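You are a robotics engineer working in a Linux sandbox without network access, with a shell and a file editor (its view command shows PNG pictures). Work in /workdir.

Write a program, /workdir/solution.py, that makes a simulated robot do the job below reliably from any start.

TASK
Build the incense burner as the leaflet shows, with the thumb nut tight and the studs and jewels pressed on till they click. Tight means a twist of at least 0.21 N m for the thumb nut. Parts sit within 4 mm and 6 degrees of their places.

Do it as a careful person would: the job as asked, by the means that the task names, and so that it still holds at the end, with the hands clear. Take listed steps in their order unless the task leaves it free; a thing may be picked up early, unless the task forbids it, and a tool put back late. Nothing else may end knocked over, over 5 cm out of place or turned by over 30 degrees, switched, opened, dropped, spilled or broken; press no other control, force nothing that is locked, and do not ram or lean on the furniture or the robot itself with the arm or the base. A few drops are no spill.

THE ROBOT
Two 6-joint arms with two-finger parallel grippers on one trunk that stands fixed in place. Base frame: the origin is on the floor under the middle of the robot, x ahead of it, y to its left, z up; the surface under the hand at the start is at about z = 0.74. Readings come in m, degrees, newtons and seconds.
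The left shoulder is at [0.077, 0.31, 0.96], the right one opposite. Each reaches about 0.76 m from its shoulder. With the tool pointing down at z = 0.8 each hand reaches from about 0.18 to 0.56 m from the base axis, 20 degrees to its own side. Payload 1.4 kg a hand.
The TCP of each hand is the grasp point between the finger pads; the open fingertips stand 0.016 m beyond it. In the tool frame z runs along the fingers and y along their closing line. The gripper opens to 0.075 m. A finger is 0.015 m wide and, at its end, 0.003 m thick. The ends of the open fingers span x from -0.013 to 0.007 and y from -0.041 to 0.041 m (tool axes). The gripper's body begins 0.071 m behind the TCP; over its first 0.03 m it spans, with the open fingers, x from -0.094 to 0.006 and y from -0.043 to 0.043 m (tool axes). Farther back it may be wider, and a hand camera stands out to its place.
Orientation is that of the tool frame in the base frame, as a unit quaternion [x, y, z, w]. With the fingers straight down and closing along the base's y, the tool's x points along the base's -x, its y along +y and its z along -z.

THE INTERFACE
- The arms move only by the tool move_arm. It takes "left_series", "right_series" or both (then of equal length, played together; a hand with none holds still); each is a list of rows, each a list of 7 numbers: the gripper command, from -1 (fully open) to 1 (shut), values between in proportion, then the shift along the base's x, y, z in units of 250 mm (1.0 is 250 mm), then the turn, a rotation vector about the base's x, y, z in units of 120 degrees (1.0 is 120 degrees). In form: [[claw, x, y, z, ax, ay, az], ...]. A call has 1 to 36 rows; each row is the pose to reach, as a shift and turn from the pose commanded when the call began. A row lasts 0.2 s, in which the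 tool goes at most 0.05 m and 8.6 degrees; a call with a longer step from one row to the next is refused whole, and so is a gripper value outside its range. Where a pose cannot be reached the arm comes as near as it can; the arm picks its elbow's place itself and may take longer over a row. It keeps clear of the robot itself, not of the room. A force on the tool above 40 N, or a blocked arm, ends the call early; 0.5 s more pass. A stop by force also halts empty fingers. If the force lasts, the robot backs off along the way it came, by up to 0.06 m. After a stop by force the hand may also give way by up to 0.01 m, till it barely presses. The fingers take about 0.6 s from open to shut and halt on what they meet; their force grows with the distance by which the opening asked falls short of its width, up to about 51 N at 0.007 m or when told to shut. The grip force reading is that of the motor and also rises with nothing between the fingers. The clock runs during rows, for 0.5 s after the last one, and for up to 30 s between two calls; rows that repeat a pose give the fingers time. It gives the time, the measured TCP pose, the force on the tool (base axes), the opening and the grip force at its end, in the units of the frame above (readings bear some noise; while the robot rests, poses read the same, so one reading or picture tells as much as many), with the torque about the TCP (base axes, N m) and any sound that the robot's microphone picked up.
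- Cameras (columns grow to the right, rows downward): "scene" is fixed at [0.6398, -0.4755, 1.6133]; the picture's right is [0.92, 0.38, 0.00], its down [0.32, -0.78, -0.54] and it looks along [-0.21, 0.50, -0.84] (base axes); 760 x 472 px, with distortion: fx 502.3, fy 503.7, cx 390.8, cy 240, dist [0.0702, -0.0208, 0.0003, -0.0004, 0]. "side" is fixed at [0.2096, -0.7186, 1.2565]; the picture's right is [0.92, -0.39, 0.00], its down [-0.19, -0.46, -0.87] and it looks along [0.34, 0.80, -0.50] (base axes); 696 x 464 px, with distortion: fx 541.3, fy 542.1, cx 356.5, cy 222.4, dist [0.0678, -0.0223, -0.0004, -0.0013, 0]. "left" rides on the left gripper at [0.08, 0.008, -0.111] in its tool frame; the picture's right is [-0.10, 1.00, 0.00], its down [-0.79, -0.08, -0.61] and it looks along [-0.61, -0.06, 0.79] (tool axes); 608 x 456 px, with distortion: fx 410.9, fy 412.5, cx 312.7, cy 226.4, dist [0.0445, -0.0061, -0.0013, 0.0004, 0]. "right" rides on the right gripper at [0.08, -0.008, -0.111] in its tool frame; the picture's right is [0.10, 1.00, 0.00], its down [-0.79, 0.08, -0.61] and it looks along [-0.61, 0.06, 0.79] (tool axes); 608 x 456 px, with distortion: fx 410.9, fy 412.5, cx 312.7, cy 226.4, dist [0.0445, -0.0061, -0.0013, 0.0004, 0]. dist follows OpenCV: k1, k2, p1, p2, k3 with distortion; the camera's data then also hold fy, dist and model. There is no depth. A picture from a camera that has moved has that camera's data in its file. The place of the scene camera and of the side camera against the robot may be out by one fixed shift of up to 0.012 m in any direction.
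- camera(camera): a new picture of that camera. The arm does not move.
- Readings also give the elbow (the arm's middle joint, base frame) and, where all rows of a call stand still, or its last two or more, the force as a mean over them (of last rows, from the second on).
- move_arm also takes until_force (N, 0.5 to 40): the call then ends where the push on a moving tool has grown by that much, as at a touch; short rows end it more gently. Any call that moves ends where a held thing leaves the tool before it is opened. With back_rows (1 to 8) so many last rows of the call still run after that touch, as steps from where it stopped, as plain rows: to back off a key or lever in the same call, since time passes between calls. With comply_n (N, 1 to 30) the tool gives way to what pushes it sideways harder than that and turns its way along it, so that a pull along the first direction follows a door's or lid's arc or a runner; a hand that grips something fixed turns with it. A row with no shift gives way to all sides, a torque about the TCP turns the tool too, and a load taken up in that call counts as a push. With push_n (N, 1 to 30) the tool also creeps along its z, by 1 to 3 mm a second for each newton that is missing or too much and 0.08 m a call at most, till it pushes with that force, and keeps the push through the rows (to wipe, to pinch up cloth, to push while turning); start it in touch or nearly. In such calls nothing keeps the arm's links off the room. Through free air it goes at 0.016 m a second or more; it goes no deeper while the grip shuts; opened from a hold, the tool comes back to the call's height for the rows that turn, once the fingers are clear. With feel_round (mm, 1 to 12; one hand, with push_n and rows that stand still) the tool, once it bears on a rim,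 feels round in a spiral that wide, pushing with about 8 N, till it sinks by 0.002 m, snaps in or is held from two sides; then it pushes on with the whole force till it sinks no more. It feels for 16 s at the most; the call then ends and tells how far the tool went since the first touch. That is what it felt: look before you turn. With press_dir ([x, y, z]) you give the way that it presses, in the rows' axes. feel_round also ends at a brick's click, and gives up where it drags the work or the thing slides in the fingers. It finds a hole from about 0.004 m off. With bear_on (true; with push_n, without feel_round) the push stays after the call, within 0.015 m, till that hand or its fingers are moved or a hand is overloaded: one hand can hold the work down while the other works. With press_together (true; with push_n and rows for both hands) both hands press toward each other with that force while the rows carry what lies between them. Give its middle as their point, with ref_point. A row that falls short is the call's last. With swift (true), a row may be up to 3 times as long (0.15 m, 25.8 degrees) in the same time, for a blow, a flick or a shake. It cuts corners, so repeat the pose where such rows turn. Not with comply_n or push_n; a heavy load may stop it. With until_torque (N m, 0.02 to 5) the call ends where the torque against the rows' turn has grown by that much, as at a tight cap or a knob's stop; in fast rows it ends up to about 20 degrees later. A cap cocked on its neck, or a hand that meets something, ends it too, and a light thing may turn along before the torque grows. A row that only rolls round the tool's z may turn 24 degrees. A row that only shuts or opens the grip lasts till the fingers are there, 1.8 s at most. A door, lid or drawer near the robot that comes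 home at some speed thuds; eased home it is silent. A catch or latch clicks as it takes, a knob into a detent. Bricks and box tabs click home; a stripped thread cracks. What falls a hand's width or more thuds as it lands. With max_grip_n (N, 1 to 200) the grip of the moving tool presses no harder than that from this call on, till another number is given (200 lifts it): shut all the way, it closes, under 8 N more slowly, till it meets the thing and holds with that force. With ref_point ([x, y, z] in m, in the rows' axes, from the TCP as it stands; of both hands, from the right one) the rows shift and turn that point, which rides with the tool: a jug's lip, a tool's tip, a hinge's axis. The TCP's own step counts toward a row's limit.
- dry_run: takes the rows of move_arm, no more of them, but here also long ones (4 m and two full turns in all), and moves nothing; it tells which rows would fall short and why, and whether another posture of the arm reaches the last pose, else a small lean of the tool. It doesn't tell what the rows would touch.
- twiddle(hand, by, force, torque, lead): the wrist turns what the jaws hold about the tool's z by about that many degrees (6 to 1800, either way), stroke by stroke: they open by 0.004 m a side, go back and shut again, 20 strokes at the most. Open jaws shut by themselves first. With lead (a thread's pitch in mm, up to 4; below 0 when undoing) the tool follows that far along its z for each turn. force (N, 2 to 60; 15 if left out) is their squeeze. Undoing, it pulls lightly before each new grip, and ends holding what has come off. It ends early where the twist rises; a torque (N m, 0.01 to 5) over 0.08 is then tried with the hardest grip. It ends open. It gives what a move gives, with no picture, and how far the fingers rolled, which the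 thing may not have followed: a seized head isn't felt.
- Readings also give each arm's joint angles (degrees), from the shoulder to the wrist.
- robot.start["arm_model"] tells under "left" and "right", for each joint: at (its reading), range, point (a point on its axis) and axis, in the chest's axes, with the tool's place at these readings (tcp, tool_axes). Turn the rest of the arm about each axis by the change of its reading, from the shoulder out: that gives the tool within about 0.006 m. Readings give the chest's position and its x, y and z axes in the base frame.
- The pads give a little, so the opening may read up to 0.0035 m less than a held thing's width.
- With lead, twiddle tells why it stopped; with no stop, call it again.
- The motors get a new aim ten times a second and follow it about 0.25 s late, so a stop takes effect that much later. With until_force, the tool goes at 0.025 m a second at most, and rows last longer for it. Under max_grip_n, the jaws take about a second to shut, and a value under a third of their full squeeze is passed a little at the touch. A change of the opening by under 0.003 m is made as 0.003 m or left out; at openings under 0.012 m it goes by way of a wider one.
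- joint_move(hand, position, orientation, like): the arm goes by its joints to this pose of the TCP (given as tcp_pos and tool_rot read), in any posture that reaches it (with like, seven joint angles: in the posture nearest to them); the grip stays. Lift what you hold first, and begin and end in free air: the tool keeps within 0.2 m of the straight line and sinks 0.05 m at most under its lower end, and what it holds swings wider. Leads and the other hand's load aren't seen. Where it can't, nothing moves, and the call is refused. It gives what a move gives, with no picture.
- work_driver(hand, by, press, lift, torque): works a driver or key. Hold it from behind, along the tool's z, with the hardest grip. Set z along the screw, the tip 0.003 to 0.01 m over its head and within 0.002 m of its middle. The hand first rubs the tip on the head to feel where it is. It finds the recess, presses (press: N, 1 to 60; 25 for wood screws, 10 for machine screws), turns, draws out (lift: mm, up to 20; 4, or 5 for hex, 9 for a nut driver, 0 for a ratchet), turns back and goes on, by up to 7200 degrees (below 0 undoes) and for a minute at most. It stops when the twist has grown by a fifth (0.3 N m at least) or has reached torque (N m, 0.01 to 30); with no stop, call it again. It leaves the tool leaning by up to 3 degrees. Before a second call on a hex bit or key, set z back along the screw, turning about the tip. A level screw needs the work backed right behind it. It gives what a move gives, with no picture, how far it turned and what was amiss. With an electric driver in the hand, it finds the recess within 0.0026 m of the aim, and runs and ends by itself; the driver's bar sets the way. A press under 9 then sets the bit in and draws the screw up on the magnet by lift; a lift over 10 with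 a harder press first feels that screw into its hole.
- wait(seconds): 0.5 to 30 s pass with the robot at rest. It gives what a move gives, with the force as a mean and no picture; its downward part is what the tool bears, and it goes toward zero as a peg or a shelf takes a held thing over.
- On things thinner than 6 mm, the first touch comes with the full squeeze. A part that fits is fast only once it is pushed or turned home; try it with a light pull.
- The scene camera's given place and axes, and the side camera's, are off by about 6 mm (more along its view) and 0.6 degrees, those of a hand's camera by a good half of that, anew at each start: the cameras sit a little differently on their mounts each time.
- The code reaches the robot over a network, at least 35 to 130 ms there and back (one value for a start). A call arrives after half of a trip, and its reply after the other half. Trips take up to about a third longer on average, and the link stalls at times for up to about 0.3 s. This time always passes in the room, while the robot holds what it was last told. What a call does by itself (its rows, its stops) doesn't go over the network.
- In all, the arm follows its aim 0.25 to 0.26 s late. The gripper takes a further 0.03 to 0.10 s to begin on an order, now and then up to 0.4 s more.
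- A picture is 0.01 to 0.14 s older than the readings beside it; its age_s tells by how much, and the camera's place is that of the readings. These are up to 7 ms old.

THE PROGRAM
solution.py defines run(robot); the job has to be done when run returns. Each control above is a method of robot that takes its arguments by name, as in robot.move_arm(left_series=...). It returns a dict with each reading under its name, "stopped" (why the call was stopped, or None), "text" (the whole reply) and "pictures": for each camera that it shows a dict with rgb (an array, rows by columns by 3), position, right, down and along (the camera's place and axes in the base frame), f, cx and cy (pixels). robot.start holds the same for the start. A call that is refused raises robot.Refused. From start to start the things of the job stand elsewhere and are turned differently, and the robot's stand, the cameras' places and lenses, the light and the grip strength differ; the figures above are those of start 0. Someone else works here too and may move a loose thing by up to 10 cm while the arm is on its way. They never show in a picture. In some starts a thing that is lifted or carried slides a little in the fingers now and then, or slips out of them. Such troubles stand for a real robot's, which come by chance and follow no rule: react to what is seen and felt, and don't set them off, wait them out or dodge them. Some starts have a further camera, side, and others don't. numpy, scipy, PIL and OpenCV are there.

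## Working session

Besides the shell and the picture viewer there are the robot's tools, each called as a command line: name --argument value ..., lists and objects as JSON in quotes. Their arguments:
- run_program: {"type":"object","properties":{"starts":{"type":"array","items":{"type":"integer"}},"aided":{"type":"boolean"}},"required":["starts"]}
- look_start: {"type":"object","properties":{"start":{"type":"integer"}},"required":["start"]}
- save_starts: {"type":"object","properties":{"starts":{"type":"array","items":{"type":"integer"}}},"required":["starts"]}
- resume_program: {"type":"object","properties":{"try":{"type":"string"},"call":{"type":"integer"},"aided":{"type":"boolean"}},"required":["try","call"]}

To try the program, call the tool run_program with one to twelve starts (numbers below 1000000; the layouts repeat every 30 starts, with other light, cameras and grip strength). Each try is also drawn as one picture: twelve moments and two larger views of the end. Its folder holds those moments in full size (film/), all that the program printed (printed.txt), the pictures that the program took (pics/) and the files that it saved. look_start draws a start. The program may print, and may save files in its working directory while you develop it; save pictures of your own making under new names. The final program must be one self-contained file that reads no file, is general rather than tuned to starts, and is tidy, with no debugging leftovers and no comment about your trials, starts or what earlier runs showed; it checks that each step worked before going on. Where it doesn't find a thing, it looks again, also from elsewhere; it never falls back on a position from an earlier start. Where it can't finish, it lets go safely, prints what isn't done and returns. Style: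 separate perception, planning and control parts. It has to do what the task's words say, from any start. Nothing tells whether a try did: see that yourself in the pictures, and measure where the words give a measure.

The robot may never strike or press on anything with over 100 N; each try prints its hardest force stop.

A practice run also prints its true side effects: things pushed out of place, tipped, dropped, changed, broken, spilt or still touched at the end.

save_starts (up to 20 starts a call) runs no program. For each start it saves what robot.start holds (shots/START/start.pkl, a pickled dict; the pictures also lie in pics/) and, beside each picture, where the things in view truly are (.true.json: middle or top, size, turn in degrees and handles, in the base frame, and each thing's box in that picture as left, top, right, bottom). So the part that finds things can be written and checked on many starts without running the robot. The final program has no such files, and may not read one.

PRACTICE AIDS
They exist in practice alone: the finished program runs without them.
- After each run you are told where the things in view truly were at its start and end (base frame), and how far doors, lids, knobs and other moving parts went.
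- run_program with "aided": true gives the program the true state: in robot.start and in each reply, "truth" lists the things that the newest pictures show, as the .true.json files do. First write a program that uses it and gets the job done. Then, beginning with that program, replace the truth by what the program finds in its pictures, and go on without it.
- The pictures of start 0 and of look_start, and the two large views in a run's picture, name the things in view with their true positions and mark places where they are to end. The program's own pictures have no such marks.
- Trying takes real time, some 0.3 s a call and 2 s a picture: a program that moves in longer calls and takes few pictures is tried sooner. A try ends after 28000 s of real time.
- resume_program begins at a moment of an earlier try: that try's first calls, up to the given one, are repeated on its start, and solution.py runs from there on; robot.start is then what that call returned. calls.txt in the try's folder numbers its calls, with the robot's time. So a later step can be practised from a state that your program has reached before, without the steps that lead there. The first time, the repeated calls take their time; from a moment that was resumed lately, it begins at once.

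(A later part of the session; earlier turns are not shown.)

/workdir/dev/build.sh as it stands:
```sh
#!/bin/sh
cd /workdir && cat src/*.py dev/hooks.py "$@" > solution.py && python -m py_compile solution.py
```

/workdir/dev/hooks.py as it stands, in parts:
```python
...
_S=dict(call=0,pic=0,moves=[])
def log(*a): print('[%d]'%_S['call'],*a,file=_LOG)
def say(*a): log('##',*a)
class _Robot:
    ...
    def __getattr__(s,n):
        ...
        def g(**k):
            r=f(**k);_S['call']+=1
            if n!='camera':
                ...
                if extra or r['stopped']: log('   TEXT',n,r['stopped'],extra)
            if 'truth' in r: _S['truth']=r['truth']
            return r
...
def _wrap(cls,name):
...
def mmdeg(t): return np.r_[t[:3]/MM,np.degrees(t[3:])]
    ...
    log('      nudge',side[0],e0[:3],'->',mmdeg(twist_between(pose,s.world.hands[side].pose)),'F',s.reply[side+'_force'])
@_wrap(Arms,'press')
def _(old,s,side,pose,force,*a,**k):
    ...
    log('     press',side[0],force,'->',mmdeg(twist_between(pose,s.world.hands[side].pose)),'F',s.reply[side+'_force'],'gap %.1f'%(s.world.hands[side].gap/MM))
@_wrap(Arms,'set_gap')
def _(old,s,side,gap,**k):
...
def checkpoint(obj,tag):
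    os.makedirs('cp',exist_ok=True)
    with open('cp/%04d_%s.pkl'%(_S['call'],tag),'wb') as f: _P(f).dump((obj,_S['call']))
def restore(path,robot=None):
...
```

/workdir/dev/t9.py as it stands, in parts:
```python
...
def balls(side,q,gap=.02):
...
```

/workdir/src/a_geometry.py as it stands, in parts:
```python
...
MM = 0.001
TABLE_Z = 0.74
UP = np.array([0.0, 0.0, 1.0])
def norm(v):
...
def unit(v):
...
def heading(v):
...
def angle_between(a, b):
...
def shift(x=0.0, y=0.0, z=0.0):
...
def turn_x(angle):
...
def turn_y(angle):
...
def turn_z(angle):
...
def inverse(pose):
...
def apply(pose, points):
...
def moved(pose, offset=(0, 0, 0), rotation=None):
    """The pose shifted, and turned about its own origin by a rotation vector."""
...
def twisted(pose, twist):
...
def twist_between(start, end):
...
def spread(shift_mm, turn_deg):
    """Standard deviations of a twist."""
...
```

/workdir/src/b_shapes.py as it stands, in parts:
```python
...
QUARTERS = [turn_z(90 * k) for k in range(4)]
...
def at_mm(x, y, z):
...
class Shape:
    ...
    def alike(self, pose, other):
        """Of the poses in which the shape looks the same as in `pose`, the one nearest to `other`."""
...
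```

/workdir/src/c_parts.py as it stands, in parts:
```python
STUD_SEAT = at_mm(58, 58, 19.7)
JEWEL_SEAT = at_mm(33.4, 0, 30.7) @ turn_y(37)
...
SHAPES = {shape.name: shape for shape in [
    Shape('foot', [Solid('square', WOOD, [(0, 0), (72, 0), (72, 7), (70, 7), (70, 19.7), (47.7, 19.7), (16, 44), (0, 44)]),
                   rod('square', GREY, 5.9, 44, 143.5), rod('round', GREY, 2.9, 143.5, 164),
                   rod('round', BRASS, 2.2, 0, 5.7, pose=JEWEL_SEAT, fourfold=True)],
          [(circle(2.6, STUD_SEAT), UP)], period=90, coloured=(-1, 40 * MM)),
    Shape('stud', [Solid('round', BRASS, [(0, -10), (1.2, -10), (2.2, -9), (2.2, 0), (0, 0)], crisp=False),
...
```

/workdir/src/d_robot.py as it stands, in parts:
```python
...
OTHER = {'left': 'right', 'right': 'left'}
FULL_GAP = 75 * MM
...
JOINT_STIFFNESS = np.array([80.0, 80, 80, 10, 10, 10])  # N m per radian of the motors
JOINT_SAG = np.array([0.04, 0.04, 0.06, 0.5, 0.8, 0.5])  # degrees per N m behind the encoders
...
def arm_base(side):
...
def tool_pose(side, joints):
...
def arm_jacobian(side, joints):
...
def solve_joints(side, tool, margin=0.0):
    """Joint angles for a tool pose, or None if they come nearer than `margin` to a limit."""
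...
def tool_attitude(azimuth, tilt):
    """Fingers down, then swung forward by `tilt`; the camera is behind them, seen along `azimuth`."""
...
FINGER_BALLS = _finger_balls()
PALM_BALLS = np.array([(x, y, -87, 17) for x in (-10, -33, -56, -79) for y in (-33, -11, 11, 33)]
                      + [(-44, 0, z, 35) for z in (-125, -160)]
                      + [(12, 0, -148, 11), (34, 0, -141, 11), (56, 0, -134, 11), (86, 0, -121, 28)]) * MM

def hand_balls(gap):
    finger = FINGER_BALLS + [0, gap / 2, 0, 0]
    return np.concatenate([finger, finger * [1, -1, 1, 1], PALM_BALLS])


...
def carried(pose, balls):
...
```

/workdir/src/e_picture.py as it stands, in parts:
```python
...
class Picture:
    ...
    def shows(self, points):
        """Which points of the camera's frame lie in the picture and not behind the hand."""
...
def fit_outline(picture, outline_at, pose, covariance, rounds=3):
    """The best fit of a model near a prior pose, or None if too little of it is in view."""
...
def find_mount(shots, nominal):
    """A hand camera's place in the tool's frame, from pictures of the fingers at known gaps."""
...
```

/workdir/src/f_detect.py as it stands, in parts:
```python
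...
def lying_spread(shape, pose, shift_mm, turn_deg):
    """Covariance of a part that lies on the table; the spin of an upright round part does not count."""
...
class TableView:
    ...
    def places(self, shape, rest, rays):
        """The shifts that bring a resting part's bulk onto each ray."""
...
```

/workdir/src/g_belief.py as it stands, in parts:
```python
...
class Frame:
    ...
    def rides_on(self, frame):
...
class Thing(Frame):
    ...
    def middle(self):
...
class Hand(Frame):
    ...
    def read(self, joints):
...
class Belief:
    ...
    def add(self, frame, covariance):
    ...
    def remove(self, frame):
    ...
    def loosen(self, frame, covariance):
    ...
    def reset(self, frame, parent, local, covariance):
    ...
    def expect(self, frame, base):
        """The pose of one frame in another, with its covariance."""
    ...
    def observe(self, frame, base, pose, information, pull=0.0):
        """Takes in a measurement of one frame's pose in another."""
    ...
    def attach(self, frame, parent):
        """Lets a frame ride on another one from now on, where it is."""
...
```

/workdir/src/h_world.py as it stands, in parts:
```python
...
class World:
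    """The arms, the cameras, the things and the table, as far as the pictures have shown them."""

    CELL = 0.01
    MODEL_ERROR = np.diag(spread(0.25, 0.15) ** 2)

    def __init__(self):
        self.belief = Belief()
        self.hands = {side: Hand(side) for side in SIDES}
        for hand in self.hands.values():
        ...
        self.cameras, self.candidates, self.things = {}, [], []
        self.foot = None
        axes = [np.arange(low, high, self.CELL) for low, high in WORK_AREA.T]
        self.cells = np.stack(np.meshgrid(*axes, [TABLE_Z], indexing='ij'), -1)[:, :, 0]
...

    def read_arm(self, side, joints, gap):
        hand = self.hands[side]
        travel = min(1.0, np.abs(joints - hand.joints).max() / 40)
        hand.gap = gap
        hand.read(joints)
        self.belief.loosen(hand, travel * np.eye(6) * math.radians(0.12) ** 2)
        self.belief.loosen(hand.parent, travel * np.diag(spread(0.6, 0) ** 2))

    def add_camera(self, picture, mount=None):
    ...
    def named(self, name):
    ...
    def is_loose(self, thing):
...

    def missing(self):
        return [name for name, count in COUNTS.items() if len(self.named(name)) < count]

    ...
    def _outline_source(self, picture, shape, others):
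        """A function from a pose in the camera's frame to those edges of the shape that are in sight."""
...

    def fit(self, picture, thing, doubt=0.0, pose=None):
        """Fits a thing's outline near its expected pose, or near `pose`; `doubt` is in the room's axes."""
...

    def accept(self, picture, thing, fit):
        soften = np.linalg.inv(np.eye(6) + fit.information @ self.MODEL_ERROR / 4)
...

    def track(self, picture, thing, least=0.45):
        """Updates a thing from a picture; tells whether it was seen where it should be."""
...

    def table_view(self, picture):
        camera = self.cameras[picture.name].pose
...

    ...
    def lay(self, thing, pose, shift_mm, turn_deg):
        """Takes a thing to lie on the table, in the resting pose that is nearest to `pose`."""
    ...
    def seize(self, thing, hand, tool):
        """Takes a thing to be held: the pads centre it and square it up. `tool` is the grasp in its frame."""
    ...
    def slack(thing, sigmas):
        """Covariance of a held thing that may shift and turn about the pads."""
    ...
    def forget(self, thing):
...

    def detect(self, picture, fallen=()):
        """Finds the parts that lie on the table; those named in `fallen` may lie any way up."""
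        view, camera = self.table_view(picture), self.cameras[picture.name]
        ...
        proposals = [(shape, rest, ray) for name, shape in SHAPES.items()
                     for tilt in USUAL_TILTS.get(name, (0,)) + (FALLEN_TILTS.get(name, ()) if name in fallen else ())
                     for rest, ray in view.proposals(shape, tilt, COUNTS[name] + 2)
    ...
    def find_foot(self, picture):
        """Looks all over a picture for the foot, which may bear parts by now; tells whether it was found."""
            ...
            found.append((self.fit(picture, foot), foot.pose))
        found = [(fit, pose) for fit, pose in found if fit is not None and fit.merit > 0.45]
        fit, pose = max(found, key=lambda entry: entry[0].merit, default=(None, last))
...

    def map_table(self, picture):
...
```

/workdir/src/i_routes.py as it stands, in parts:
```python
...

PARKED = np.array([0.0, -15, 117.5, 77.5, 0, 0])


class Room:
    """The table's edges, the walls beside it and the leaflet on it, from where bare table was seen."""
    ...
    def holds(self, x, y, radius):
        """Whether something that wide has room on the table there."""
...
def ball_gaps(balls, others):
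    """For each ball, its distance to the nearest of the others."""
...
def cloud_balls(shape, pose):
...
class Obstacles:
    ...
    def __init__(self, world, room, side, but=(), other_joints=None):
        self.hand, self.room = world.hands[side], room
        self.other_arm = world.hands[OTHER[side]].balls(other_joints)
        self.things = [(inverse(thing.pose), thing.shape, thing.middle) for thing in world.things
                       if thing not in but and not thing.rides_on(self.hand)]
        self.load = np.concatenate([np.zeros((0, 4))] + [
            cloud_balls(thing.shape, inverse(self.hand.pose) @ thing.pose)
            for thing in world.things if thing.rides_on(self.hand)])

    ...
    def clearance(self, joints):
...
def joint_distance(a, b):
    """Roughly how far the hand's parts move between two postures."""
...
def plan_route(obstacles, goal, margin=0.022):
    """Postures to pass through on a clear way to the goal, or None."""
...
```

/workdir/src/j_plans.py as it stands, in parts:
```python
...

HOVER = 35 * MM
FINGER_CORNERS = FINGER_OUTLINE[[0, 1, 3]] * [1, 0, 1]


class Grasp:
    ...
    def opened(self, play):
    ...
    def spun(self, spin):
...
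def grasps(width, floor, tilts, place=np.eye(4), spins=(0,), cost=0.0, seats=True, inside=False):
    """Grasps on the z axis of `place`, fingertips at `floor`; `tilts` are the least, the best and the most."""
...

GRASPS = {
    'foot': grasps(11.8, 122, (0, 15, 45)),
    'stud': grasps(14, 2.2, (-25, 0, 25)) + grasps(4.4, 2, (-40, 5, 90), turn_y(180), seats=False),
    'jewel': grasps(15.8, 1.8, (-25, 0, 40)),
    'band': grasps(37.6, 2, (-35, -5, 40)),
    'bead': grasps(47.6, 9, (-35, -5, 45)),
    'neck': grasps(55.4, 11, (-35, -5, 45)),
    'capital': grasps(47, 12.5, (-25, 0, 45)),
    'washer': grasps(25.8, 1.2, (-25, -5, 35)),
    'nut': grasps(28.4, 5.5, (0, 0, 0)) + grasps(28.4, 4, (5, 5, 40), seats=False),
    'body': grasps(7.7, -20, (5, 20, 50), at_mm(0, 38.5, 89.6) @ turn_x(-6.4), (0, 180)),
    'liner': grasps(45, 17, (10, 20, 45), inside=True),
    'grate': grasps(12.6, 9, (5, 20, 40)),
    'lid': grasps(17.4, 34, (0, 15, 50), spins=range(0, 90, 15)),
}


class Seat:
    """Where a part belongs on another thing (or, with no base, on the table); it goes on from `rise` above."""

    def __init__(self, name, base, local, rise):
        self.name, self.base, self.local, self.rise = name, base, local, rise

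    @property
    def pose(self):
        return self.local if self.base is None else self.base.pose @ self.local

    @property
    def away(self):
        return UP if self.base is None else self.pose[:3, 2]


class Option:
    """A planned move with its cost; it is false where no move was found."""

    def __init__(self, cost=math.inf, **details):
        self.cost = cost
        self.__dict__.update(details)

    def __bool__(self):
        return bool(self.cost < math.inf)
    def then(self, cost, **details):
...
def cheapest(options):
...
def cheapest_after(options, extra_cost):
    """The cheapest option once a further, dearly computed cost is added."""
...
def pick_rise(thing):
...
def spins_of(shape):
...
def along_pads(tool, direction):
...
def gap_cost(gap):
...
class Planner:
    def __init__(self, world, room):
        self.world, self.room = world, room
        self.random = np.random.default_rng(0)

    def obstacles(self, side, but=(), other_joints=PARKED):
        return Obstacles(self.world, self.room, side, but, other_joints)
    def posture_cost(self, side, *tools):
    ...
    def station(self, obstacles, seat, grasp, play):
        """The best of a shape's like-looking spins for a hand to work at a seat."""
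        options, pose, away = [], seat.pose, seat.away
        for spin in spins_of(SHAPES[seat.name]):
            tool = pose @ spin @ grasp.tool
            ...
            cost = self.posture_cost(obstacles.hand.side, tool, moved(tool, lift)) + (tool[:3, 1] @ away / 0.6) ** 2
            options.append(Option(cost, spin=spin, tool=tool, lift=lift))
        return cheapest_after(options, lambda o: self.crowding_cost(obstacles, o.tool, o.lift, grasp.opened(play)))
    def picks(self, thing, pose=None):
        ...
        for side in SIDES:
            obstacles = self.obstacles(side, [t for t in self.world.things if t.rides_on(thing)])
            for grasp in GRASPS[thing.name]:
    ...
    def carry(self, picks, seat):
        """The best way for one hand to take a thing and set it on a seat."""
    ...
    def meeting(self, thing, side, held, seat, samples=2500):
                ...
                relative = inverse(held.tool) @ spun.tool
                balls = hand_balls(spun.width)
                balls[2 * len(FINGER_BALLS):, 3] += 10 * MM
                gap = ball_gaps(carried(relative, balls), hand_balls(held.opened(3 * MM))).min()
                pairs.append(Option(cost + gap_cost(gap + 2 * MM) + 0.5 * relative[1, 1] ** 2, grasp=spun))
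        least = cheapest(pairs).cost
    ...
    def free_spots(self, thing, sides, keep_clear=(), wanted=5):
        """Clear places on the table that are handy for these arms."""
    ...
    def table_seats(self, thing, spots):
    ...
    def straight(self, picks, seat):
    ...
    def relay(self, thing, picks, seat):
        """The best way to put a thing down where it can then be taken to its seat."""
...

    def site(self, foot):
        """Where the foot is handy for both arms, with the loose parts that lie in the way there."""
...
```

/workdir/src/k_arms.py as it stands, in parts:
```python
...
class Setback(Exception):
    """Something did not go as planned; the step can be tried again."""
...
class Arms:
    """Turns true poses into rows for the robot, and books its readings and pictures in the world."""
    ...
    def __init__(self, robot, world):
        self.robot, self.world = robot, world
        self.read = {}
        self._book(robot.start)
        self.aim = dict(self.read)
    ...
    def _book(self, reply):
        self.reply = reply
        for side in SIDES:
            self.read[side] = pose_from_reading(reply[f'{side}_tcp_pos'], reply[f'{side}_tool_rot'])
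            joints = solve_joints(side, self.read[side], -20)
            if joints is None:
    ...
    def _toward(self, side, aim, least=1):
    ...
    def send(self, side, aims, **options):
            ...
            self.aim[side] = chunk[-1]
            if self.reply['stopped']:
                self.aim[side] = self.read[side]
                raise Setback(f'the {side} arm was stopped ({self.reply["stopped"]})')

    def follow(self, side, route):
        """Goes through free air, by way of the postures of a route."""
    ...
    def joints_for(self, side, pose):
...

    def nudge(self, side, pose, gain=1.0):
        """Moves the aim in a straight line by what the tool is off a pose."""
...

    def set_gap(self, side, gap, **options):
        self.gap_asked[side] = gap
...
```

```bash
cd /workdir && cp -r src dev/src_ctx3 && python - <<'E'
import re
def sub(f,a,b,n=1):
    s=open(f).read();assert s.count(a)>=1,(f,a);open(f,'w').write(s.replace(a,b) if n==0 else s.replace(a,b,n))
f='src/h_world.py'
sub(f,"""        self.foot = None
""","""        self.foot, self.fallen = None, set()
""")
sub(f,"""        travel = min(1.0, np.abs(joints - hand.joints).max() / 40)
        hand.gap = gap
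        hand.read(joints)
        self.belief.loosen(hand, travel * np.eye(6) * math.radians(0.12) ** 2)
        self.belief.loosen(hand.parent, travel * np.diag(spread(0.6, 0) ** 2))
""","""        travel = np.abs(joints - hand.joints).max()
        hand.gap = gap
        hand.read(joints)
        self.belief.loosen(hand, min(1.0, travel / 0.3) * self.JOINT_PLAY + min(1.0, travel / 40) * self.JOINT_DRIFT)
        self.belief.loosen(hand.parent, min(1.0, travel / 40) * np.diag(spread(0.6, 0) ** 2))

    def touched(self, side):
        \"\"\"Allows for what a touch on the work does to the arm's joints and to the foot.\"\"\"
        self.belief.loosen(self.hands[side], 6 * self.JOINT_PLAY + self.JOINT_DRIFT)
        self.belief.loosen(self.foot, np.diag(spread([0.7, 0.7, 0], [0, 0, 0.7]) ** 2))
""")
sub(f,"""    MODEL_ERROR = np.diag(spread(0.25, 0.15) ** 2)
""","""    MODEL_ERROR = np.diag(spread(0.25, 0.15) ** 2)
    JOINT_PLAY = np.diag(np.radians([0.05, 0.03, 0.03, 0.08, 0.15, 0.15]) ** 2)
    JOINT_DRIFT = np.eye(6) * math.radians(0.12) ** 2
    LEAST_MERIT = 0.45
""")
s=open(f).read()
a=s.index("    def fit(self, picture, thing");b=s.index("    def accept(")
s=s[:a]+'''    def fit(self, picture, thing):
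        """Fits a thing's outline near its expected pose."""
        expected, covariance = self.belief.expect(thing, self.cameras[picture.name])
        if picture.shows(apply(expected, thing.shape.cloud)).mean() < 0.15:
            return None
        others = [other for other in self.things if other is not thing]
        return fit_outline(picture, self._outline_source(picture, thing.shape, others), expected,
                           covariance + self.MODEL_ERROR)

'''+s[b:]
a=s.index("    def track(self");b=s.index("    def table_view(")
s=s[:a]+'''    def _upset(self, thing):
        """How a thing might have been displaced by chance: slid in the fingers, or pushed on its support."""
        if isinstance(thing.parent, Hand):
            return self.slack(thing, spread([3, 0.3, 3], [2, 8, 2]))
        return lying_spread(thing.shape, thing.pose, 5, 6) if thing.parent is None else None

    def track(self, picture, thing):
        """Updates a thing from a picture; tells whether it was seen about where it should be."""
        fit, upset = self.fit(picture, thing), self._upset(thing)
        merit = fit.merit if fit else 0.0
        if merit < 0.8 and upset is not None:
            self.belief.loosen(thing, upset)
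            wider = self.fit(picture, thing)
            if wider and wider.merit > max(merit, self.LEAST_MERIT) + 0.07:
                fit, merit = wider, wider.merit
            else:
                self.belief.loosen(thing, -upset)
        if merit > self.LEAST_MERIT:
            self.accept(picture, thing, fit)
        return merit > self.LEAST_MERIT

    def rests_at(self, thing, base, plane):
        """Takes in that a thing's origin lies in the xy plane of a pose on another thing."""
        self.belief.observe(thing, base, plane, np.pad(np.outer(plane[:3, 2], plane[:3, 2]), (0, 3)) / (0.2 * MM) ** 2)

'''+s[b:]
s=s.replace('''    def detect(self, picture, fallen=()):
        """Finds the parts that lie on the table; those named in `fallen` may lie any way up."""''','''    def detect(self, picture):
        """Finds the parts that lie on the table; a kind that has fallen may lie any way up."""''').replace("if name in fallen else","if name in self.fallen else").replace("fit.merit > 0.45]","fit.merit > self.LEAST_MERIT]")
s=s.replace('''    def missing(self):''','''    def riders(self, frame):
        return [thing for thing in self.things if thing.rides_on(frame)]

    def missing(self):''')
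open(f,'w').write(s)

f='src/i_routes.py'
sub(f,"PARKED = np.array([0.0, -15, 117.5, 77.5, 0, 0])\n","PARKED = np.array([0.0, -15, 117.5, 77.5, 0, 0])\nARM_GUARD = 38 * MM  # the robot keeps its arms this far apart, all but the fingers\n")
sub(f,".balls(other_joints)\n",".balls(other_joints) + [0, 0, 0, ARM_GUARD]\n")
sub(f,"""            cloud_balls(thing.shape, inverse(self.hand.pose) @ thing.pose)
            for thing in world.things if thing.rides_on(self.hand)])""","""            cloud_balls(thing.shape, inverse(self.hand.pose) @ thing.pose) for thing in world.riders(self.hand)])""")

f='src/j_plans.py'
s=open(f).read()
a=s.index("GRASPS = {");b=s.index("class Option:")
s=s[:a]+'''GRASPS = {
    'foot': grasps(11.8, 122, (0, 15, 45)),
    'stud': grasps(14, 2.2, (-25, 15, 35)) + grasps(4.4, 1.2, (-40, 5, 90), turn_y(180), seats=False),
    'jewel': grasps(15.8, 1.8, (-25, 10, 50)),
    'band': grasps(37.6, 2, (-35, -5, 50)),
    'bead': grasps(47.6, 9, (-35, -5, 50)),
    'neck': grasps(55.4, 11, (-35, -5, 50)),
    'capital': grasps(47, 12.5, (-25, 0, 50)),
    'washer': grasps(25.8, 1.2, (-25, 0, 50)),
    'nut': grasps(28.4, 5.5, (0, 0, 0)) + grasps(28.4, 4, (5, 5, 50), seats=False),
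    'body': grasps(7.7, -20, (5, 20, 55), at_mm(0, 38.5, 89.6) @ turn_x(-6.4), (0, 180)),
    'liner': (grasps(45, 17, (10, 20, 45), inside=True)
              + grasps(30.4, -6, (0, 20, 60), at_mm(-38, 0, 35.5), cost=1.0, seats=False)),
    'grate': grasps(12.6, 9, (5, 20, 50)),
    'lid': grasps(17.4, 34, (0, 15, 55), spins=range(0, 90, 15)),
}


class Seat:
    """Where a part belongs on another thing or, with no base, on the table.

    The part is brought to `rise` above it, and meets its peg or hole at `gate` above it.
    """

    def __init__(self, name, base, local, rise, gate=0.0, spins=None):
        self.name, self.base, self.local, self.rise, self.gate = name, base, local, rise, gate
        self.spins = spins or spins_of(SHAPES[name])

    @property
    def pose(self):
        return self.local if self.base is None else self.base.pose @ self.local

    @property
    def away(self):
        return UP if self.base is None else self.pose[:3, 2]

    def error(self, thing):
        """How a thing is off the seat, as a twist in the seat's axes."""
        return twist_between(np.eye(4), thing.shape.alike(inverse(self.pose) @ thing.pose, np.eye(4)))


'''+s[b:]
s=s.replace("""        self.random = np.random.default_rng(0)
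""","""        self.random = np.random.default_rng(0)
        self.unrest = 0.0  # chance costs, so that what has failed is not done the same way again
""")
s=s.replace("for spin in spins_of(SHAPES[seat.name]):","for spin in seat.spins:")
s=s.replace("options.append(Option(cost, spin=spin, tool=tool, lift=lift))","options.append(Option(cost + self.unrest * self.random.random(), spin=spin, tool=tool, lift=lift))")
s=s.replace("[t for t in self.world.things if t.rides_on(thing)]","self.world.riders(thing)")
s=s.replace("""                balls = hand_balls(spun.width)
                balls[2 * len(FINGER_BALLS):, 3] += 10 * MM
                gap = ball_gaps(carried(relative, balls), hand_balls(held.opened(3 * MM))).min()
""","""                gap = ball_gaps(carried(relative, hand_balls(spun.width, ARM_GUARD)),
                                hand_balls(held.opened(3 * MM), ARM_GUARD)).min()
""")
s=s.replace('''    def site(self, foot):''','''    def reaches(self, seat):
        """Whether either hand could work at a seat without strain."""
        return any(grasp.cost + self.station(self.obstacles(side), seat, grasp, 8 * MM).cost < STRAINED
                   for side in SIDES for grasp in GRASPS[seat.name] if grasp.seats)

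    def viewpoint(self, point, sides):
        """Where one of these hands has a near view of a point."""
        options = []
        for side, turn, tilt, distance in itertools.product(sides, (-50, -25, 0, 25, 50), (0, 15, 30, 45), (0.11, 0.18)):
            azimuth = heading(point - arm_base(side)) + turn
            tool = shift(*point) @ tool_attitude(azimuth, tilt) @ shift(0.46 * distance - 0.03, 0, -distance)
            cost = self.posture_cost(side, tool) + 10 * distance + (tilt / 40) ** 2 + self.unrest * self.random.random()
            options.append(Option(cost, side=side, tool=tool))
        return cheapest_after(options, lambda o: gap_cost(
            self.obstacles(o.side).clearance(self.world.hands[o.side].joints_for(o.tool)) - 0.02))

    def site(self, foot):''')
s=s.replace("HOVER = 35 * MM\n","HOVER = 35 * MM\nSTRAINED = 6.0  # the cost from which a move is better made another way\n")
open(f,'w').write(s)
sub('src/d_robot.py',"def hand_balls(gap):","def hand_balls(gap, guard=0.0):")
sub('src/d_robot.py',"finger * [1, -1, 1, 1], PALM_BALLS])","finger * [1, -1, 1, 1], PALM_BALLS + [0, 0, 0, guard]])")

f='src/k_arms.py'
s=open(f).read()
s=s.replace("        self.read = {}\n","        self.read, self.clicks = {}, 0\n")
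s=s.replace("""        self.reply = reply
""","""        self.reply = reply
        self.clicks += sum(line.startswith('heard') and ('snap' in line or 'click' in line)
                           for line in reply.get('text', '').splitlines())
""")
s=s.replace("""            if self.reply['stopped']:
                self.aim[side] = self.read[side]
                raise Setback(f'the {side} arm was stopped ({self.reply["stopped"]})')
""","""            if self.reply['stopped'] or 'out of reach' in self.reply['text']:
                self.aim[side] = self.read[side]
                raise Setback(f'the {side} arm was stopped ({self.reply["stopped"] or "out of reach"})')

    def glide(self, side, aim, rows=1, hold=1):
        aims = self._toward(side, aim, rows)
        self.send(side, aims + aims[-1:] * hold)
""")
a=s.index("    def nudge(");b=s.index("    def set_gap(")
s=s[:a]+'''    def aim_for(self, side, pose, gain=1.0):
        """The present aim, moved by what the tool is off a pose."""
        return twisted(self.aim[side], gain * twist_between(self.read[side], tool_pose(side, self.joints_for(side, pose))))

    def nudge(self, side, pose, gain=1.0):
        aim = self.aim_for(side, pose, gain)
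        self.glide(side, aim, 1 + int(norm(aim[:3, 3] - self.aim[side][:3, 3]) / 0.012))

    def settle(self, side, pose, axis, sideways, lengthways, tries=8):
        """Nudges until the tool rests near enough to a pose, across and along an axis, or is blocked."""
        needed = self.aim_for(side, pose)
        for attempt in range(tries):
            error = twist_between(self.world.hands[side].pose, pose)
            along = error[:3] @ axis
            if abs(along) < lengthways and norm(error[:3] - along * axis) < sideways and norm(error[3:]) < 0.02:
                break
            if attempt and norm(self.aim[side][:3, 3] - needed[:3, 3]) > 12 * MM:
                break
            self.nudge(side, pose, 0.75 if attempt else 1.0)

    def leaning(self, side, aim, force, point):
        """The aim with which the tool, kept where `aim` would bring it, bears on a point with a force."""
        joints = solve_joints(side, aim, -20)
        if joints is None:
            raise Setback(f'the {side} arm cannot press there')
        wrench = np.concatenate([force, np.cross(point - self.world.hands[side].pose[:3, 3], force)])
        torques = arm_jacobian(side, joints).T @ wrench
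        return tool_pose(side, joints + np.degrees(torques / JOINT_STIFFNESS) + JOINT_SAG * torques)

'''+s[b:]
open(f,'w').write(s)
E
cat > src/l_skills.py <<'E'
# =============================================================================
# Control: looking, picking, passing and laying down
# =============================================================================

SURVEY_VIEWS = [(0.16, 0, 0.98), (0.36, 0, 0.97), (0.36, 35, 0.97), (0.22, 55, 0.98)]  # reach, turn inward, height


class Load:
    """What a hand holds, how, and at which reading of its gap."""

    def __init__(self, thing, grasp, gap):
        self.thing, self.gap, self.planned = thing, gap, grasp

    @property
    def grasp(self):
        grasp = self.planned.spun(np.eye(4))
        grasp.tool = inverse(self.thing.local)
        return grasp


class Skills:
    def __init__(self, robot):
        self.world = World()
        self.arms = Arms(robot, self.world)
        self.planner = Planner(self.world, Room(self.world))
        self.loads = {}
        self.ways_out = {}  # for a hand that is at work: the way it came, where from, and with what gap
        self.lost_at = np.array([0.4, 0.0, TABLE_Z])

    def free_sides(self):
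        return [side for side in SIDES if side not in self.loads]

    def go(self, side, joints):
        route = plan_route(self.planner.obstacles(side, other_joints=None), joints)
        if route is None:
            raise Setback(f'there is no clear way for the {side} arm')
        self.arms.follow(side, route)

    def go_to(self, side, pose):
        self.go(side, self.arms.joints_for(side, pose))

    def park(self, side):
        if joint_distance(self.world.hands[side].joints, PARKED) > 0.04:
            self.go(side, PARKED)

    def come_to(self, side, tool, lift, gap):
        """Goes to where the straight way to a pose begins."""
        self.go_to(side, moved(tool, lift))
        self.ways_out[side] = unit(lift), tool[:3, 3] + lift, gap

    def back_off(self, side):
        hand, (away, start, gap) = self.world.hands[side], self.ways_out[side]
        if side not in self.loads and self.arms.gap_asked[side] != gap:
            self.arms.set_gap(side, gap)
        for _ in range(4):
            height = (start - hand.pose[:3, 3]) @ away
            poses = [moved(hand.pose, away * height * share) for share in (1, 0.7, 0.4)]
            poses = [pose for pose in poses if hand.joints_for(pose) is not None]
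            if height < 10 * MM or not poses:
                break
            self.arms.nudge(side, poses[0])
        del self.ways_out[side]

    def survey(self):
        world, arms = self.world, self.arms
        shots = {name: arms.picture(name, data) for name, data in arms.robot.start['pictures'].items()}
        for side in SIDES:
            first = shots.pop(side)
            arms.gap_asked[side] = 35 * MM
            arms.follow(side, [PARKED])
            second = arms.picture(side)
            world.add_camera(first, find_mount([(p, p.finger_gap) for p in (first, second)], first.mount))
            arms.set_gap(side, 5 * MM)
        for name, picture in shots.items():
            world.add_camera(picture)
        self.scan('scene')
        for side, sign in SIDES.items():
            for reach, inward, height in SURVEY_VIEWS:
                pose = shift(*arm_base(side)[:2], height) @ turn_z(-sign * inward) @ shift(reach) @ tool_attitude(0, 0)
                arms.follow(side, [solve_joints(side, pose, -10)])
                self.scan(side)
            arms.follow(side, [PARKED])
        self.planner.room = Room(world)
        world.foot = world.named('foot')[0]

    def scan(self, name):
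        picture = self.arms.picture(name)
        self.world.detect(picture)
        self.world.map_table(picture)

    def view(self, point):
        """Brings a free hand's camera near a point; gives that hand, or None."""
        option = self.planner.viewpoint(point, self.free_sides())
        if not option:
            return None
        self.park(OTHER[option.side])
        self.arms.gap_asked[option.side] = FULL_GAP
        self.go_to(option.side, option.tool)
        return option.side

    def search(self, name):
        """Looks over the table, from where something was last lost outward, until a part of this kind shows."""
        world = self.world
        points = [p for p in world.cells[6::14, 4::18].reshape(-1, 3) if self.planner.room.holds(p[0] - 0.05, p[1], -0.1)]
        for point in [self.lost_at] + sorted(points, key=lambda p: norm(p - self.lost_at)):
            side = self.view(point)
            if side is not None:
                self.scan(side)
            if any(world.is_loose(thing) and thing.evidence > 2 for thing in world.named(name)):
                return
        raise Setback(f'no further {name} is to be seen')

    def look(self, side, *things):
        picture = self.arms.picture(side)
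        return [self.world.track(picture, thing) for thing in things]

    def lose(self, thing):
        self.lost_at = np.append(thing.middle[:2], TABLE_Z)
        if thing is self.world.foot:
            self.world.lay(thing, thing.pose, 20, 15)
        else:
            self.world.forget(thing)

    def confirm(self, side, thing):
        """Makes sure that a thing is where it should be; if not, books what the picture shows instead."""
        world, picture = self.world, self.arms.picture(side)
        if not any([world.track(picture, each) for each in world.riders(thing) if each is thing or each.shape.period]):
            if thing is world.foot:
                world.find_foot(picture) or world.find_foot(self.arms.picture('scene'))
            elif world.is_loose(thing):
                self.lose(thing)
                world.detect(picture)
            raise Setback(f'the {thing.name} is not where it was')
        return picture

    def take(self, side, thing, grasp, lift):
        """Brings the open fingers round a thing and shuts them."""
        arms, hand, away = self.arms, self.world.hands[side], unit(lift)
        arms.gap_asked[side] = grasp.opened(14 * MM)
        self.come_to(side, thing.pose @ grasp.tool, lift, arms.gap_asked[side])
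        self.confirm(side, thing)
        arms.nudge(side, moved(thing.pose @ grasp.tool, away * 10 * MM))
        self.confirm(side, thing)
        arms.settle(side, moved(thing.pose @ grasp.tool, away * 10 * MM), away, 3 * MM, 8 * MM)
        arms.settle(side, thing.pose @ grasp.tool, away, 1.8 * MM, 1 * MM)
        if norm((thing.pose @ grasp.tool - hand.pose)[:3, 3]) > 5 * MM:
            raise Setback(f'the fingers do not get round the {thing.name}')
        arms.set_gap(side, FULL_GAP if grasp.inside else 0.0)
        if abs(hand.gap - grasp.width) > 4 * MM or hand.gap < 1.2 * MM:
            raise Setback(f'the {thing.name} is not in the fingers')
        self.world.seize(thing, hand, grasp.tool)
        self.loads[side] = Load(thing, grasp, hand.gap)

    def pick(self, side, thing, grasp):
        self.park(OTHER[side])
        self.take(side, thing, grasp, along_pads(thing.pose @ grasp.tool, UP) * pick_rise(thing))
        self.look(side, thing)
        self.back_off(side)
        self.look(side, thing)

    def let_go(self, side, onto):
        self.world.belief.attach(self.loads.pop(side).thing, onto)
        self.back_off(side)

    def pass_over(self, side, meeting):
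        load, taker = self.loads[side], OTHER[side]
        thing = load.thing
        self.go_to(side, meeting.giving)
        self.look(side, thing)
        self.take(taker, thing, meeting.grasp, thing.pose[:3, :3] @ meeting.grasp.away * HOVER)
        away = thing.pose[:3, :3] @ load.planned.away
        self.ways_out[side] = away, self.world.hands[side].pose[:3, 3] + away * HOVER, load.planned.opened(6 * MM)
        del self.loads[side], self.ways_out[taker]
        self.back_off(side)
        self.look(taker, thing)
        self.park(side)

    def lay_down(self, side, setting):
        load = self.loads[side]
        self.come_to(side, setting.tool, setting.lift, load.grasp.opened(10 * MM))
        goal = setting.tool @ load.thing.local
        self.look(side, load.thing)
        for height in (4 * MM, -3 * MM):
            self.arms.nudge(side, moved(goal @ load.grasp.tool, UP * height))
        self.let_go(side, None)
        self.world.lay(load.thing, load.thing.pose, 3, 3)
        self.confirm(side, load.thing)

    def recover(self):
        """After a setback: books what has slipped out of the fingers, and brings the hands into free air."""
        for side, load in list(self.loads.items()):
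            if abs(self.world.hands[side].gap - load.gap) > min(0.6 * load.gap, 5 * MM):
                del self.loads[side]
                self.world.fallen.add(load.thing.name)
                self.lose(load.thing)
        for side in list(self.ways_out):
            self.back_off(side)


E
cat > src/m_fitting.py <<'E'
# =============================================================================
# Control: fitting a part on its seat
# =============================================================================


class Fitting:
    """Sets a held part on its seat: aims by eye, feels for the way in, and lowers it."""

    ATTEMPTS = 8
    AIM = 0.6 * MM

    def __init__(self, skills, side, seat, setting):
        self.skills, self.side, self.seat, self.setting = skills, side, seat, setting
        self.world, self.arms = skills.world, skills.arms
        self.load = skills.loads[side]
        self.thing = self.load.thing

    def tool_at(self, height, beside=0.0):
        return self.seat.pose @ shift(0, beside, height) @ self.setting.spin @ self.load.grasp.tool

    @property
    def height(self):
        return self.seat.error(self.thing)[2]

    def look(self):
        self.world.track(self.skills.confirm(self.side, self.world.foot), self.thing)

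    def hover(self, above_gate, tolerance, beside=0.0):
        self.arms.settle(self.side, self.tool_at(self.seat.gate + above_gate, beside), self.seat.away, tolerance, 1.8 * MM)

    def sink(self, depth):
        self.arms.glide(self.side, moved(self.arms.aim[self.side], -self.seat.away * depth), 4)
        self.world.touched(self.side)

    def rub(self, width, rows=24):
        """Swings the aim across the seat's axis, ever wider and in ever new directions."""
        aim, first = self.arms.aim[self.side], self.skills.planner.random.uniform(0, 360)
        swings = [(self.seat.pose @ turn_z(first + 17 * row))[:3, 0] * width * (0.4 + 0.6 * row / rows)
                  * math.sin(row * math.pi / 2) for row in range(1, rows + 1)]
        self.arms.send(self.side, [moved(aim, swing) for swing in swings])

    def bears_on_gate(self):
        """Books that the part rests beside its way in, which tells how deep it lies in the fingers."""
        sight = np.append(unit(self.thing.local[:3, 3] - self.world.cameras[self.side].local[:3, 3]), np.zeros(3))
        self.world.belief.loosen(self.thing, np.outer(sight, sight) * (2 * MM) ** 2)
        self.world.rests_at(self.thing, self.seat.base, self.seat.local @ shift(z=self.seat.gate))

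    def is_in(self):
        return self.height < self.seat.gate - min(5 * MM, 0.3 * self.seat.gate)

    def enter(self):
        for attempt in range(self.ATTEMPTS):
            self.hover(5 * MM, 2.5 * MM)
            self.look()
            self.hover(3 * MM, self.AIM)
            self.sink(9 * MM)
            if not self.is_in():
                self.rub((4 + attempt % 3) * MM)
            self.sink(9 * MM)
            self.look()
            if self.is_in():
                return
            self.bears_on_gate()
            self.sink(-18 * MM)
        raise Setback(f'the {self.thing.name} does not find its way in')

    def drive_home(self):
        if self.height > 12 * MM:
            self.arms.nudge(self.side, self.tool_at(6 * MM))
            self.world.touched(self.side)
            self.look()
        for attempt in range(4):
            if self.height > 0.8 * MM:
                self.arms.nudge(self.side, self.tool_at(-3 * MM))
                self.world.touched(self.side)
                self.look()
            if self.height < 2 * MM:
                return
            self.rub(4 * MM, 12)
        raise Setback(f'the {self.thing.name} does not go down')

    def run(self):
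        self.skills.come_to(self.side, self.setting.tool, self.setting.lift, self.load.grasp.opened(8 * MM))
        self.look()
        self.enter()
        self.drive_home()
        self.skills.let_go(self.side, self.seat.base)


class PressFitting(Fitting):
    """Presses a stud or a jewel on till it clicks."""

    FORCES = (14, 21, 27, 32)
    STEEPEST_PUSH = 16  # from the vertical; a flatter push would slide the foot
    BESIDE = 5.5 * MM

    def enter(self):
        self.hover(4 * MM, 1.5 * MM, self.BESIDE)
        self.sink(15 * MM)
        self.look()
        self.bears_on_gate()
        self.sink(-15 * MM)
        super().enter()

    def drive_home(self):
        arms, away = self.arms, self.seat.away
        push = -(turn_z(heading(away)) @ turn_y(min(angle_between(away, UP), self.STEEPEST_PUSH)))[:3, 2]
        rest, clicks = moved(arms.aim[self.side], away * (15 * MM - self.seat.gate)), arms.clicks
        for force in self.FORCES:
            if arms.clicks == clicks:
                arms.glide(self.side, arms.leaning(self.side, rest, push * force, self.seat.pose[:3, 3]), 4, 2)
        arms.glide(self.side, rest, 4)
        self.world.touched(self.side)
        self.look()
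        if arms.clicks == clicks:
            raise Setback(f'the {self.thing.name} has not clicked')


E
cat > src/n_job.py <<'E'
# =============================================================================
# The job
# =============================================================================

ROD_TOP, THREAD_TOP = 143.5, 164


class Step:
    """A line of the leaflet: parts of one kind go to these places on another part."""

    def __init__(self, name, base, places, rise, gate, fitting=Fitting):
        self.name, self.base, self.places, self.fitting = name, base, places, fitting
        self.rise, self.gate = rise * MM, gate * MM


def on_rod(name, height, top=ROD_TOP, fitting=Fitting):
    return Step(name, 'foot', [at_mm(0, 0, height)], THREAD_TOP + 14 - height, top - height, fitting)


LEAFLET = [
    Step('stud', 'foot', [q @ STUD_SEAT for q in QUARTERS], 25, 10, PressFitting),
    Step('jewel', 'foot', [q @ JEWEL_SEAT for q in QUARTERS], 22, 5.7, PressFitting),
    on_rod('band', 44), on_rod('bead', 54), on_rod('band', 86), on_rod('neck', 96), on_rod('capital', 120),
    on_rod('washer', 146, THREAD_TOP), on_rod('nut', 152, THREAD_TOP),
    Step('body', 'capital', [at_mm(0, 0, 10)], 50, 16),
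    Step('liner', 'body', [at_mm(0, 0, 54.6)], 58, 10),
    Step('grate', 'liner', [at_mm(0, 0, 1.5)], 55, 10),
    Step('lid', 'liner', [at_mm(0, 0, 28.4)], 30, 7.6),
]


class Job:
    MOVES_PER_PART = 20

    def __init__(self, robot):
        self.skills = Skills(robot)
        self.world, self.planner = self.skills.world, self.skills.planner
        self.site = None

    def picks(self, thing):
        return [pick for pick in self.planner.picks(thing) if pick.side in self.skills.free_sides()]

    def bring(self, side, seats):
        """Gets a held part into a hand that reaches one of the seats; gives that hand, the seat and the setting."""
        skills, planner = self.skills, self.planner
        load = skills.loads[side]
        setting = cheapest(planner.setting(load.thing, side, load.grasp, seat).then(0, seat=seat) for seat in seats)
        if setting:
            return setting.then(0, side=side)
        meeting = cheapest(planner.meeting(load.thing, side, load.grasp, seat) for seat in seats[:4])
        if not meeting:
            return Option()
        skills.pass_over(side, meeting)
        load = skills.loads[OTHER[side]]
        return cheapest(planner.setting(load.thing, OTHER[side], load.grasp, seat).then(0, seat=seat, side=OTHER[side])
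                        for seat in seats)

    def put_aside(self, side, seats=()):
        thing = self.skills.loads[side].thing
        keep_clear = [] if self.site is None else [Thing(self.world.foot.shape, self.site)]
        setting = (self.bring(side, seats)
                   or self.bring(side, self.planner.table_seats(thing, self.planner.free_spots(thing, [side], keep_clear))))
        if not setting:
            raise Setback(f'there is no room to put the {thing.name} down')
        self.skills.lay_down(setting.side, setting)

    def move(self, option, what):
        if not option:
            raise Setback(f'the {what} cannot be taken')
        self.skills.pick(option.side, option.thing, option.grasp)
        if option.seat.base is None:
            self.put_aside(option.side, [option.seat])

    def place_foot(self, spins=None):
        """Stands the foot where both arms can work on it, once the parts that lie there are out of the way."""
        planner, foot = self.planner, self.world.foot
        site = planner.site(foot)
        if not site:
            raise Setback('there is no room for the foot')
        self.site = site.pose
        for thing in site.in_the_way:
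            picks = self.picks(thing)
            spots = planner.free_spots(thing, [cheapest(picks).side] if picks else SIDES, [Thing(foot.shape, site.pose)], 3)
            self.move(cheapest(planner.carry(picks, seat) for seat in planner.table_seats(thing, spots)), thing.name)
        seat = Seat('foot', None, foot.shape.alike(site.pose, foot.pose), 2 * HOVER, spins=spins)
        self.move(planner.carry(self.picks(foot), seat), 'foot')

    def turn_foot(self, seats):
        foot = self.world.foot
        standing, spins = foot.local, []
        for spin in QUARTERS[1:]:
            foot.local = standing @ spin
            spins += [spin] if any(map(self.planner.reaches, seats)) else []
        foot.local = standing
        self.place_foot(spins)

    def fetch(self, name, seats):
        planner = self.planner
        things = [thing for thing in self.world.named(name) if self.world.is_loose(thing)]
        if not things:
            return self.skills.search(name)
        picks = min(map(self.picks, things), key=lambda each: cheapest(each).cost)
        if not picks:
            self.skills.lose(things[0])
            return self.skills.search(name)
        option = cheapest(planner.straight(picks, seat) for seat in seats)
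        if option.cost > 2 * STRAINED:
            option = planner.relay(picks[0].thing, picks, seats[0]) or option
        return self.move(option, name)

    def advance(self, step, seats):
        """Makes the next move toward filling one of the seats; gives the seat once it is filled."""
        skills = self.skills
        for side, load in list(skills.loads.items()):
            if load.thing.name != step.name:
                self.put_aside(side)
        if self.site is None or norm((self.world.foot.pose - self.site)[:3, 3]) > 0.03:
            self.place_foot()
        handy = list(filter(self.planner.reaches, seats))
        if not handy and len(step.places) > 1:
            return self.turn_foot(seats)
        if not skills.loads:
            self.fetch(step.name, handy or seats)
        for side in list(skills.loads):
            setting = self.bring(side, handy or seats)
            if not setting:
                return self.put_aside(side)
            thing = skills.loads[setting.side].thing
            step.fitting(skills, setting.side, setting.seat, setting).run()
            self.check(setting.side, thing, setting.seat)
            return setting.seat
        return None

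    def check(self, side, thing, seat):
        self.world.belief.reset(thing, seat.base, thing.shape.alike(seat.local, thing.local),
                                np.diag(spread([1.5, 1.5, 1], [0.5, 0.5, 3]) ** 2))
        self.skills.look(side, self.world.foot, thing)

    def fill(self, step, seats):
        setback, self.planner.unrest = None, 0.0
        for _ in range(self.MOVES_PER_PART):
            try:
                self.skills.recover()
                seat = self.advance(step, seats)
                if seat is not None:
                    return seat
            except Setback as error:
                setback = error
                self.planner.unrest += 0.4
        raise Setback(f'the {step.name} could not be fitted: {setback}')

    def build(self, steps):
        for step in steps:
            base = self.world.named(step.base)[0]
            seats = [Seat(step.name, base, place, step.rise, step.gate) for place in step.places]
            while seats:
                seats.remove(self.fill(step, seats))
E
python - <<'E'
s=open('/workdir/dev/hooks.py').read()
a=s.index("@_wrap(Arms,'press')");b=s.index("@_wrap(Arms,'set_gap')")
s=s[:a]+'''@_wrap(Setback,'__init__')
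def _(old,s,*a): old(s,*a);say('SETBACK',*a)
def _trace(cls,name,pre=None,post=None):
    @_wrap(cls,name)
    def _(old,s,*a,**k):
        if pre: pre(s,*a,**k)
        r=old(s,*a,**k)
        if post: post(s,*a,**k)
        return r
def _at(tag): return lambda s,*a:log('   ',tag,s.thing.name,'AT',mmdeg(s.seat.error(s.thing))-[0,0,s.seat.gate/MM*(tag not in('home',)),0,0,0],'F',s.arms.reply[s.side+'_force'])
for _n in ('look','hover','sink','rub','bears_on_gate'): _trace(Fitting,_n,None,_at(_n))
def _tilt(g): return round(math.degrees(math.atan2(-g.tool[:3,0]@g.away,-g.tool[:3,2]@g.away)))
_trace(Fitting,'run',lambda s:say('fit',s.thing.name,s.side,'cost %.1f'%s.setting.cost,'tilt',_tilt(s.load.grasp),s.world.hands[s.side].joints_for(s.setting.tool).round()))
_trace(Job,'check',None,lambda s,side,t,seat:say('DONE',t.name,mmdeg(seat.error(t)),'cpu %.0f'%time.process_time()))
_trace(Job,'move',lambda s,o,w:o and say('move',w,o.side,'cost %.1f'%o.cost,'tilt',_tilt(o.grasp),(o.thing.middle/MM).round(),'to',(o.seat.pose[:3,3]/MM).round(),'passes' if o.passes else ''))
_trace(Job,'fill',lambda s,step,seats:checkpoint((s,LEAFLET.index(step),seats),step.name))
_trace(Skills,'pass_over',lambda s,side,m:say('pass cost %.1f'%m.cost,(m.giving[:3,3]/MM).round()))
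_trace(Skills,'search',lambda s,n:say('search',n))
_trace(Skills,'survey',None,lambda s:say('survey',[(t.name,round(float(t.evidence))) for t in s.world.things if t.evidence<8],s.world.missing()))
_trace(Arms,'leaning',lambda s,side,aim,f,p:log('     lean',f,'F now',s.reply[side+'_force']))
'''+s[b:]
open('/workdir/dev/hooks.py','w').write(s)
E
cat > dev/xlib.py <<'E'
def resume(robot):
    import glob
    for d in sorted(glob.glob('/workdir/runs/*/cp'),reverse=True):
        for f in glob.glob(d+'/*.pkl'):
            if abs(float(f[:-4].split('_t')[-1] if '_t' in os.path.basename(f) else -9)-robot.start['t'])<3:
                try: o=restore(f,robot)
                except Exception: continue
                A=o[0].skills.arms
                if all(norm(A.read[h][:3,3]-robot.start[h+'_tcp_pos'])<.004 for h in SIDES):
                    log('resumed',f);A._book(robot.start);return o
    raise Exception('no checkpoint at %s'%robot.start['t'])
def go_on(robot,last=99,first=0):
    if robot.start['t']>1:
        job,i,seats=resume(robot)
        for s in seats: s.rise,s.gate=LEAFLET[i].rise,LEAFLET[i].gate
        while seats: seats.remove(job.fill(LEAFLET[i],seats))
        first=i+1
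    else:
        job=Job(robot);job.skills.survey()
    job.build(LEAFLET[first:last]);return job
E
python - <<'E'
s=open('/workdir/dev/hooks.py').read()
s=s.replace("open('cp/%04d_%s.pkl'%(_S['call'],tag)","open('cp/%04d_%s_t%.1f.pkl'%(_S['call'],tag,_S.get('t',0))")
s=s.replace("            if 'truth' in r:","            if 't' in r: _S['t']=r['t']\n            if 'truth' in r:")
open('/workdir/dev/hooks.py','w').write(s)
E
cat > dev/x4.py <<'E'
def experiment(robot):
    job=go_on(robot,8,2);st=LEAFLET[8]
    checkpoint((job,8,[Seat(st.name,job.world.foot,st.places[0],st.rise,st.gate)]),'nut')
E
dev/build.sh dev/xlib.py dev/x4.py; head -5 runs/011_start9/calls.txt; sed -n 55,60p runs/011_start9/calls.txt
```

```text
1 2.1 s move_arm
2 2.1 s camera
3 3.4 s move_arm
4 5.4 s move_arm
5 5.5 s camera
55 89.6 s move_arm
56 90.5 s move_arm
57 91.7 s move_arm
58 93.7 s move_arm
59 93.8 s camera
60 98.9 s move_arm
```

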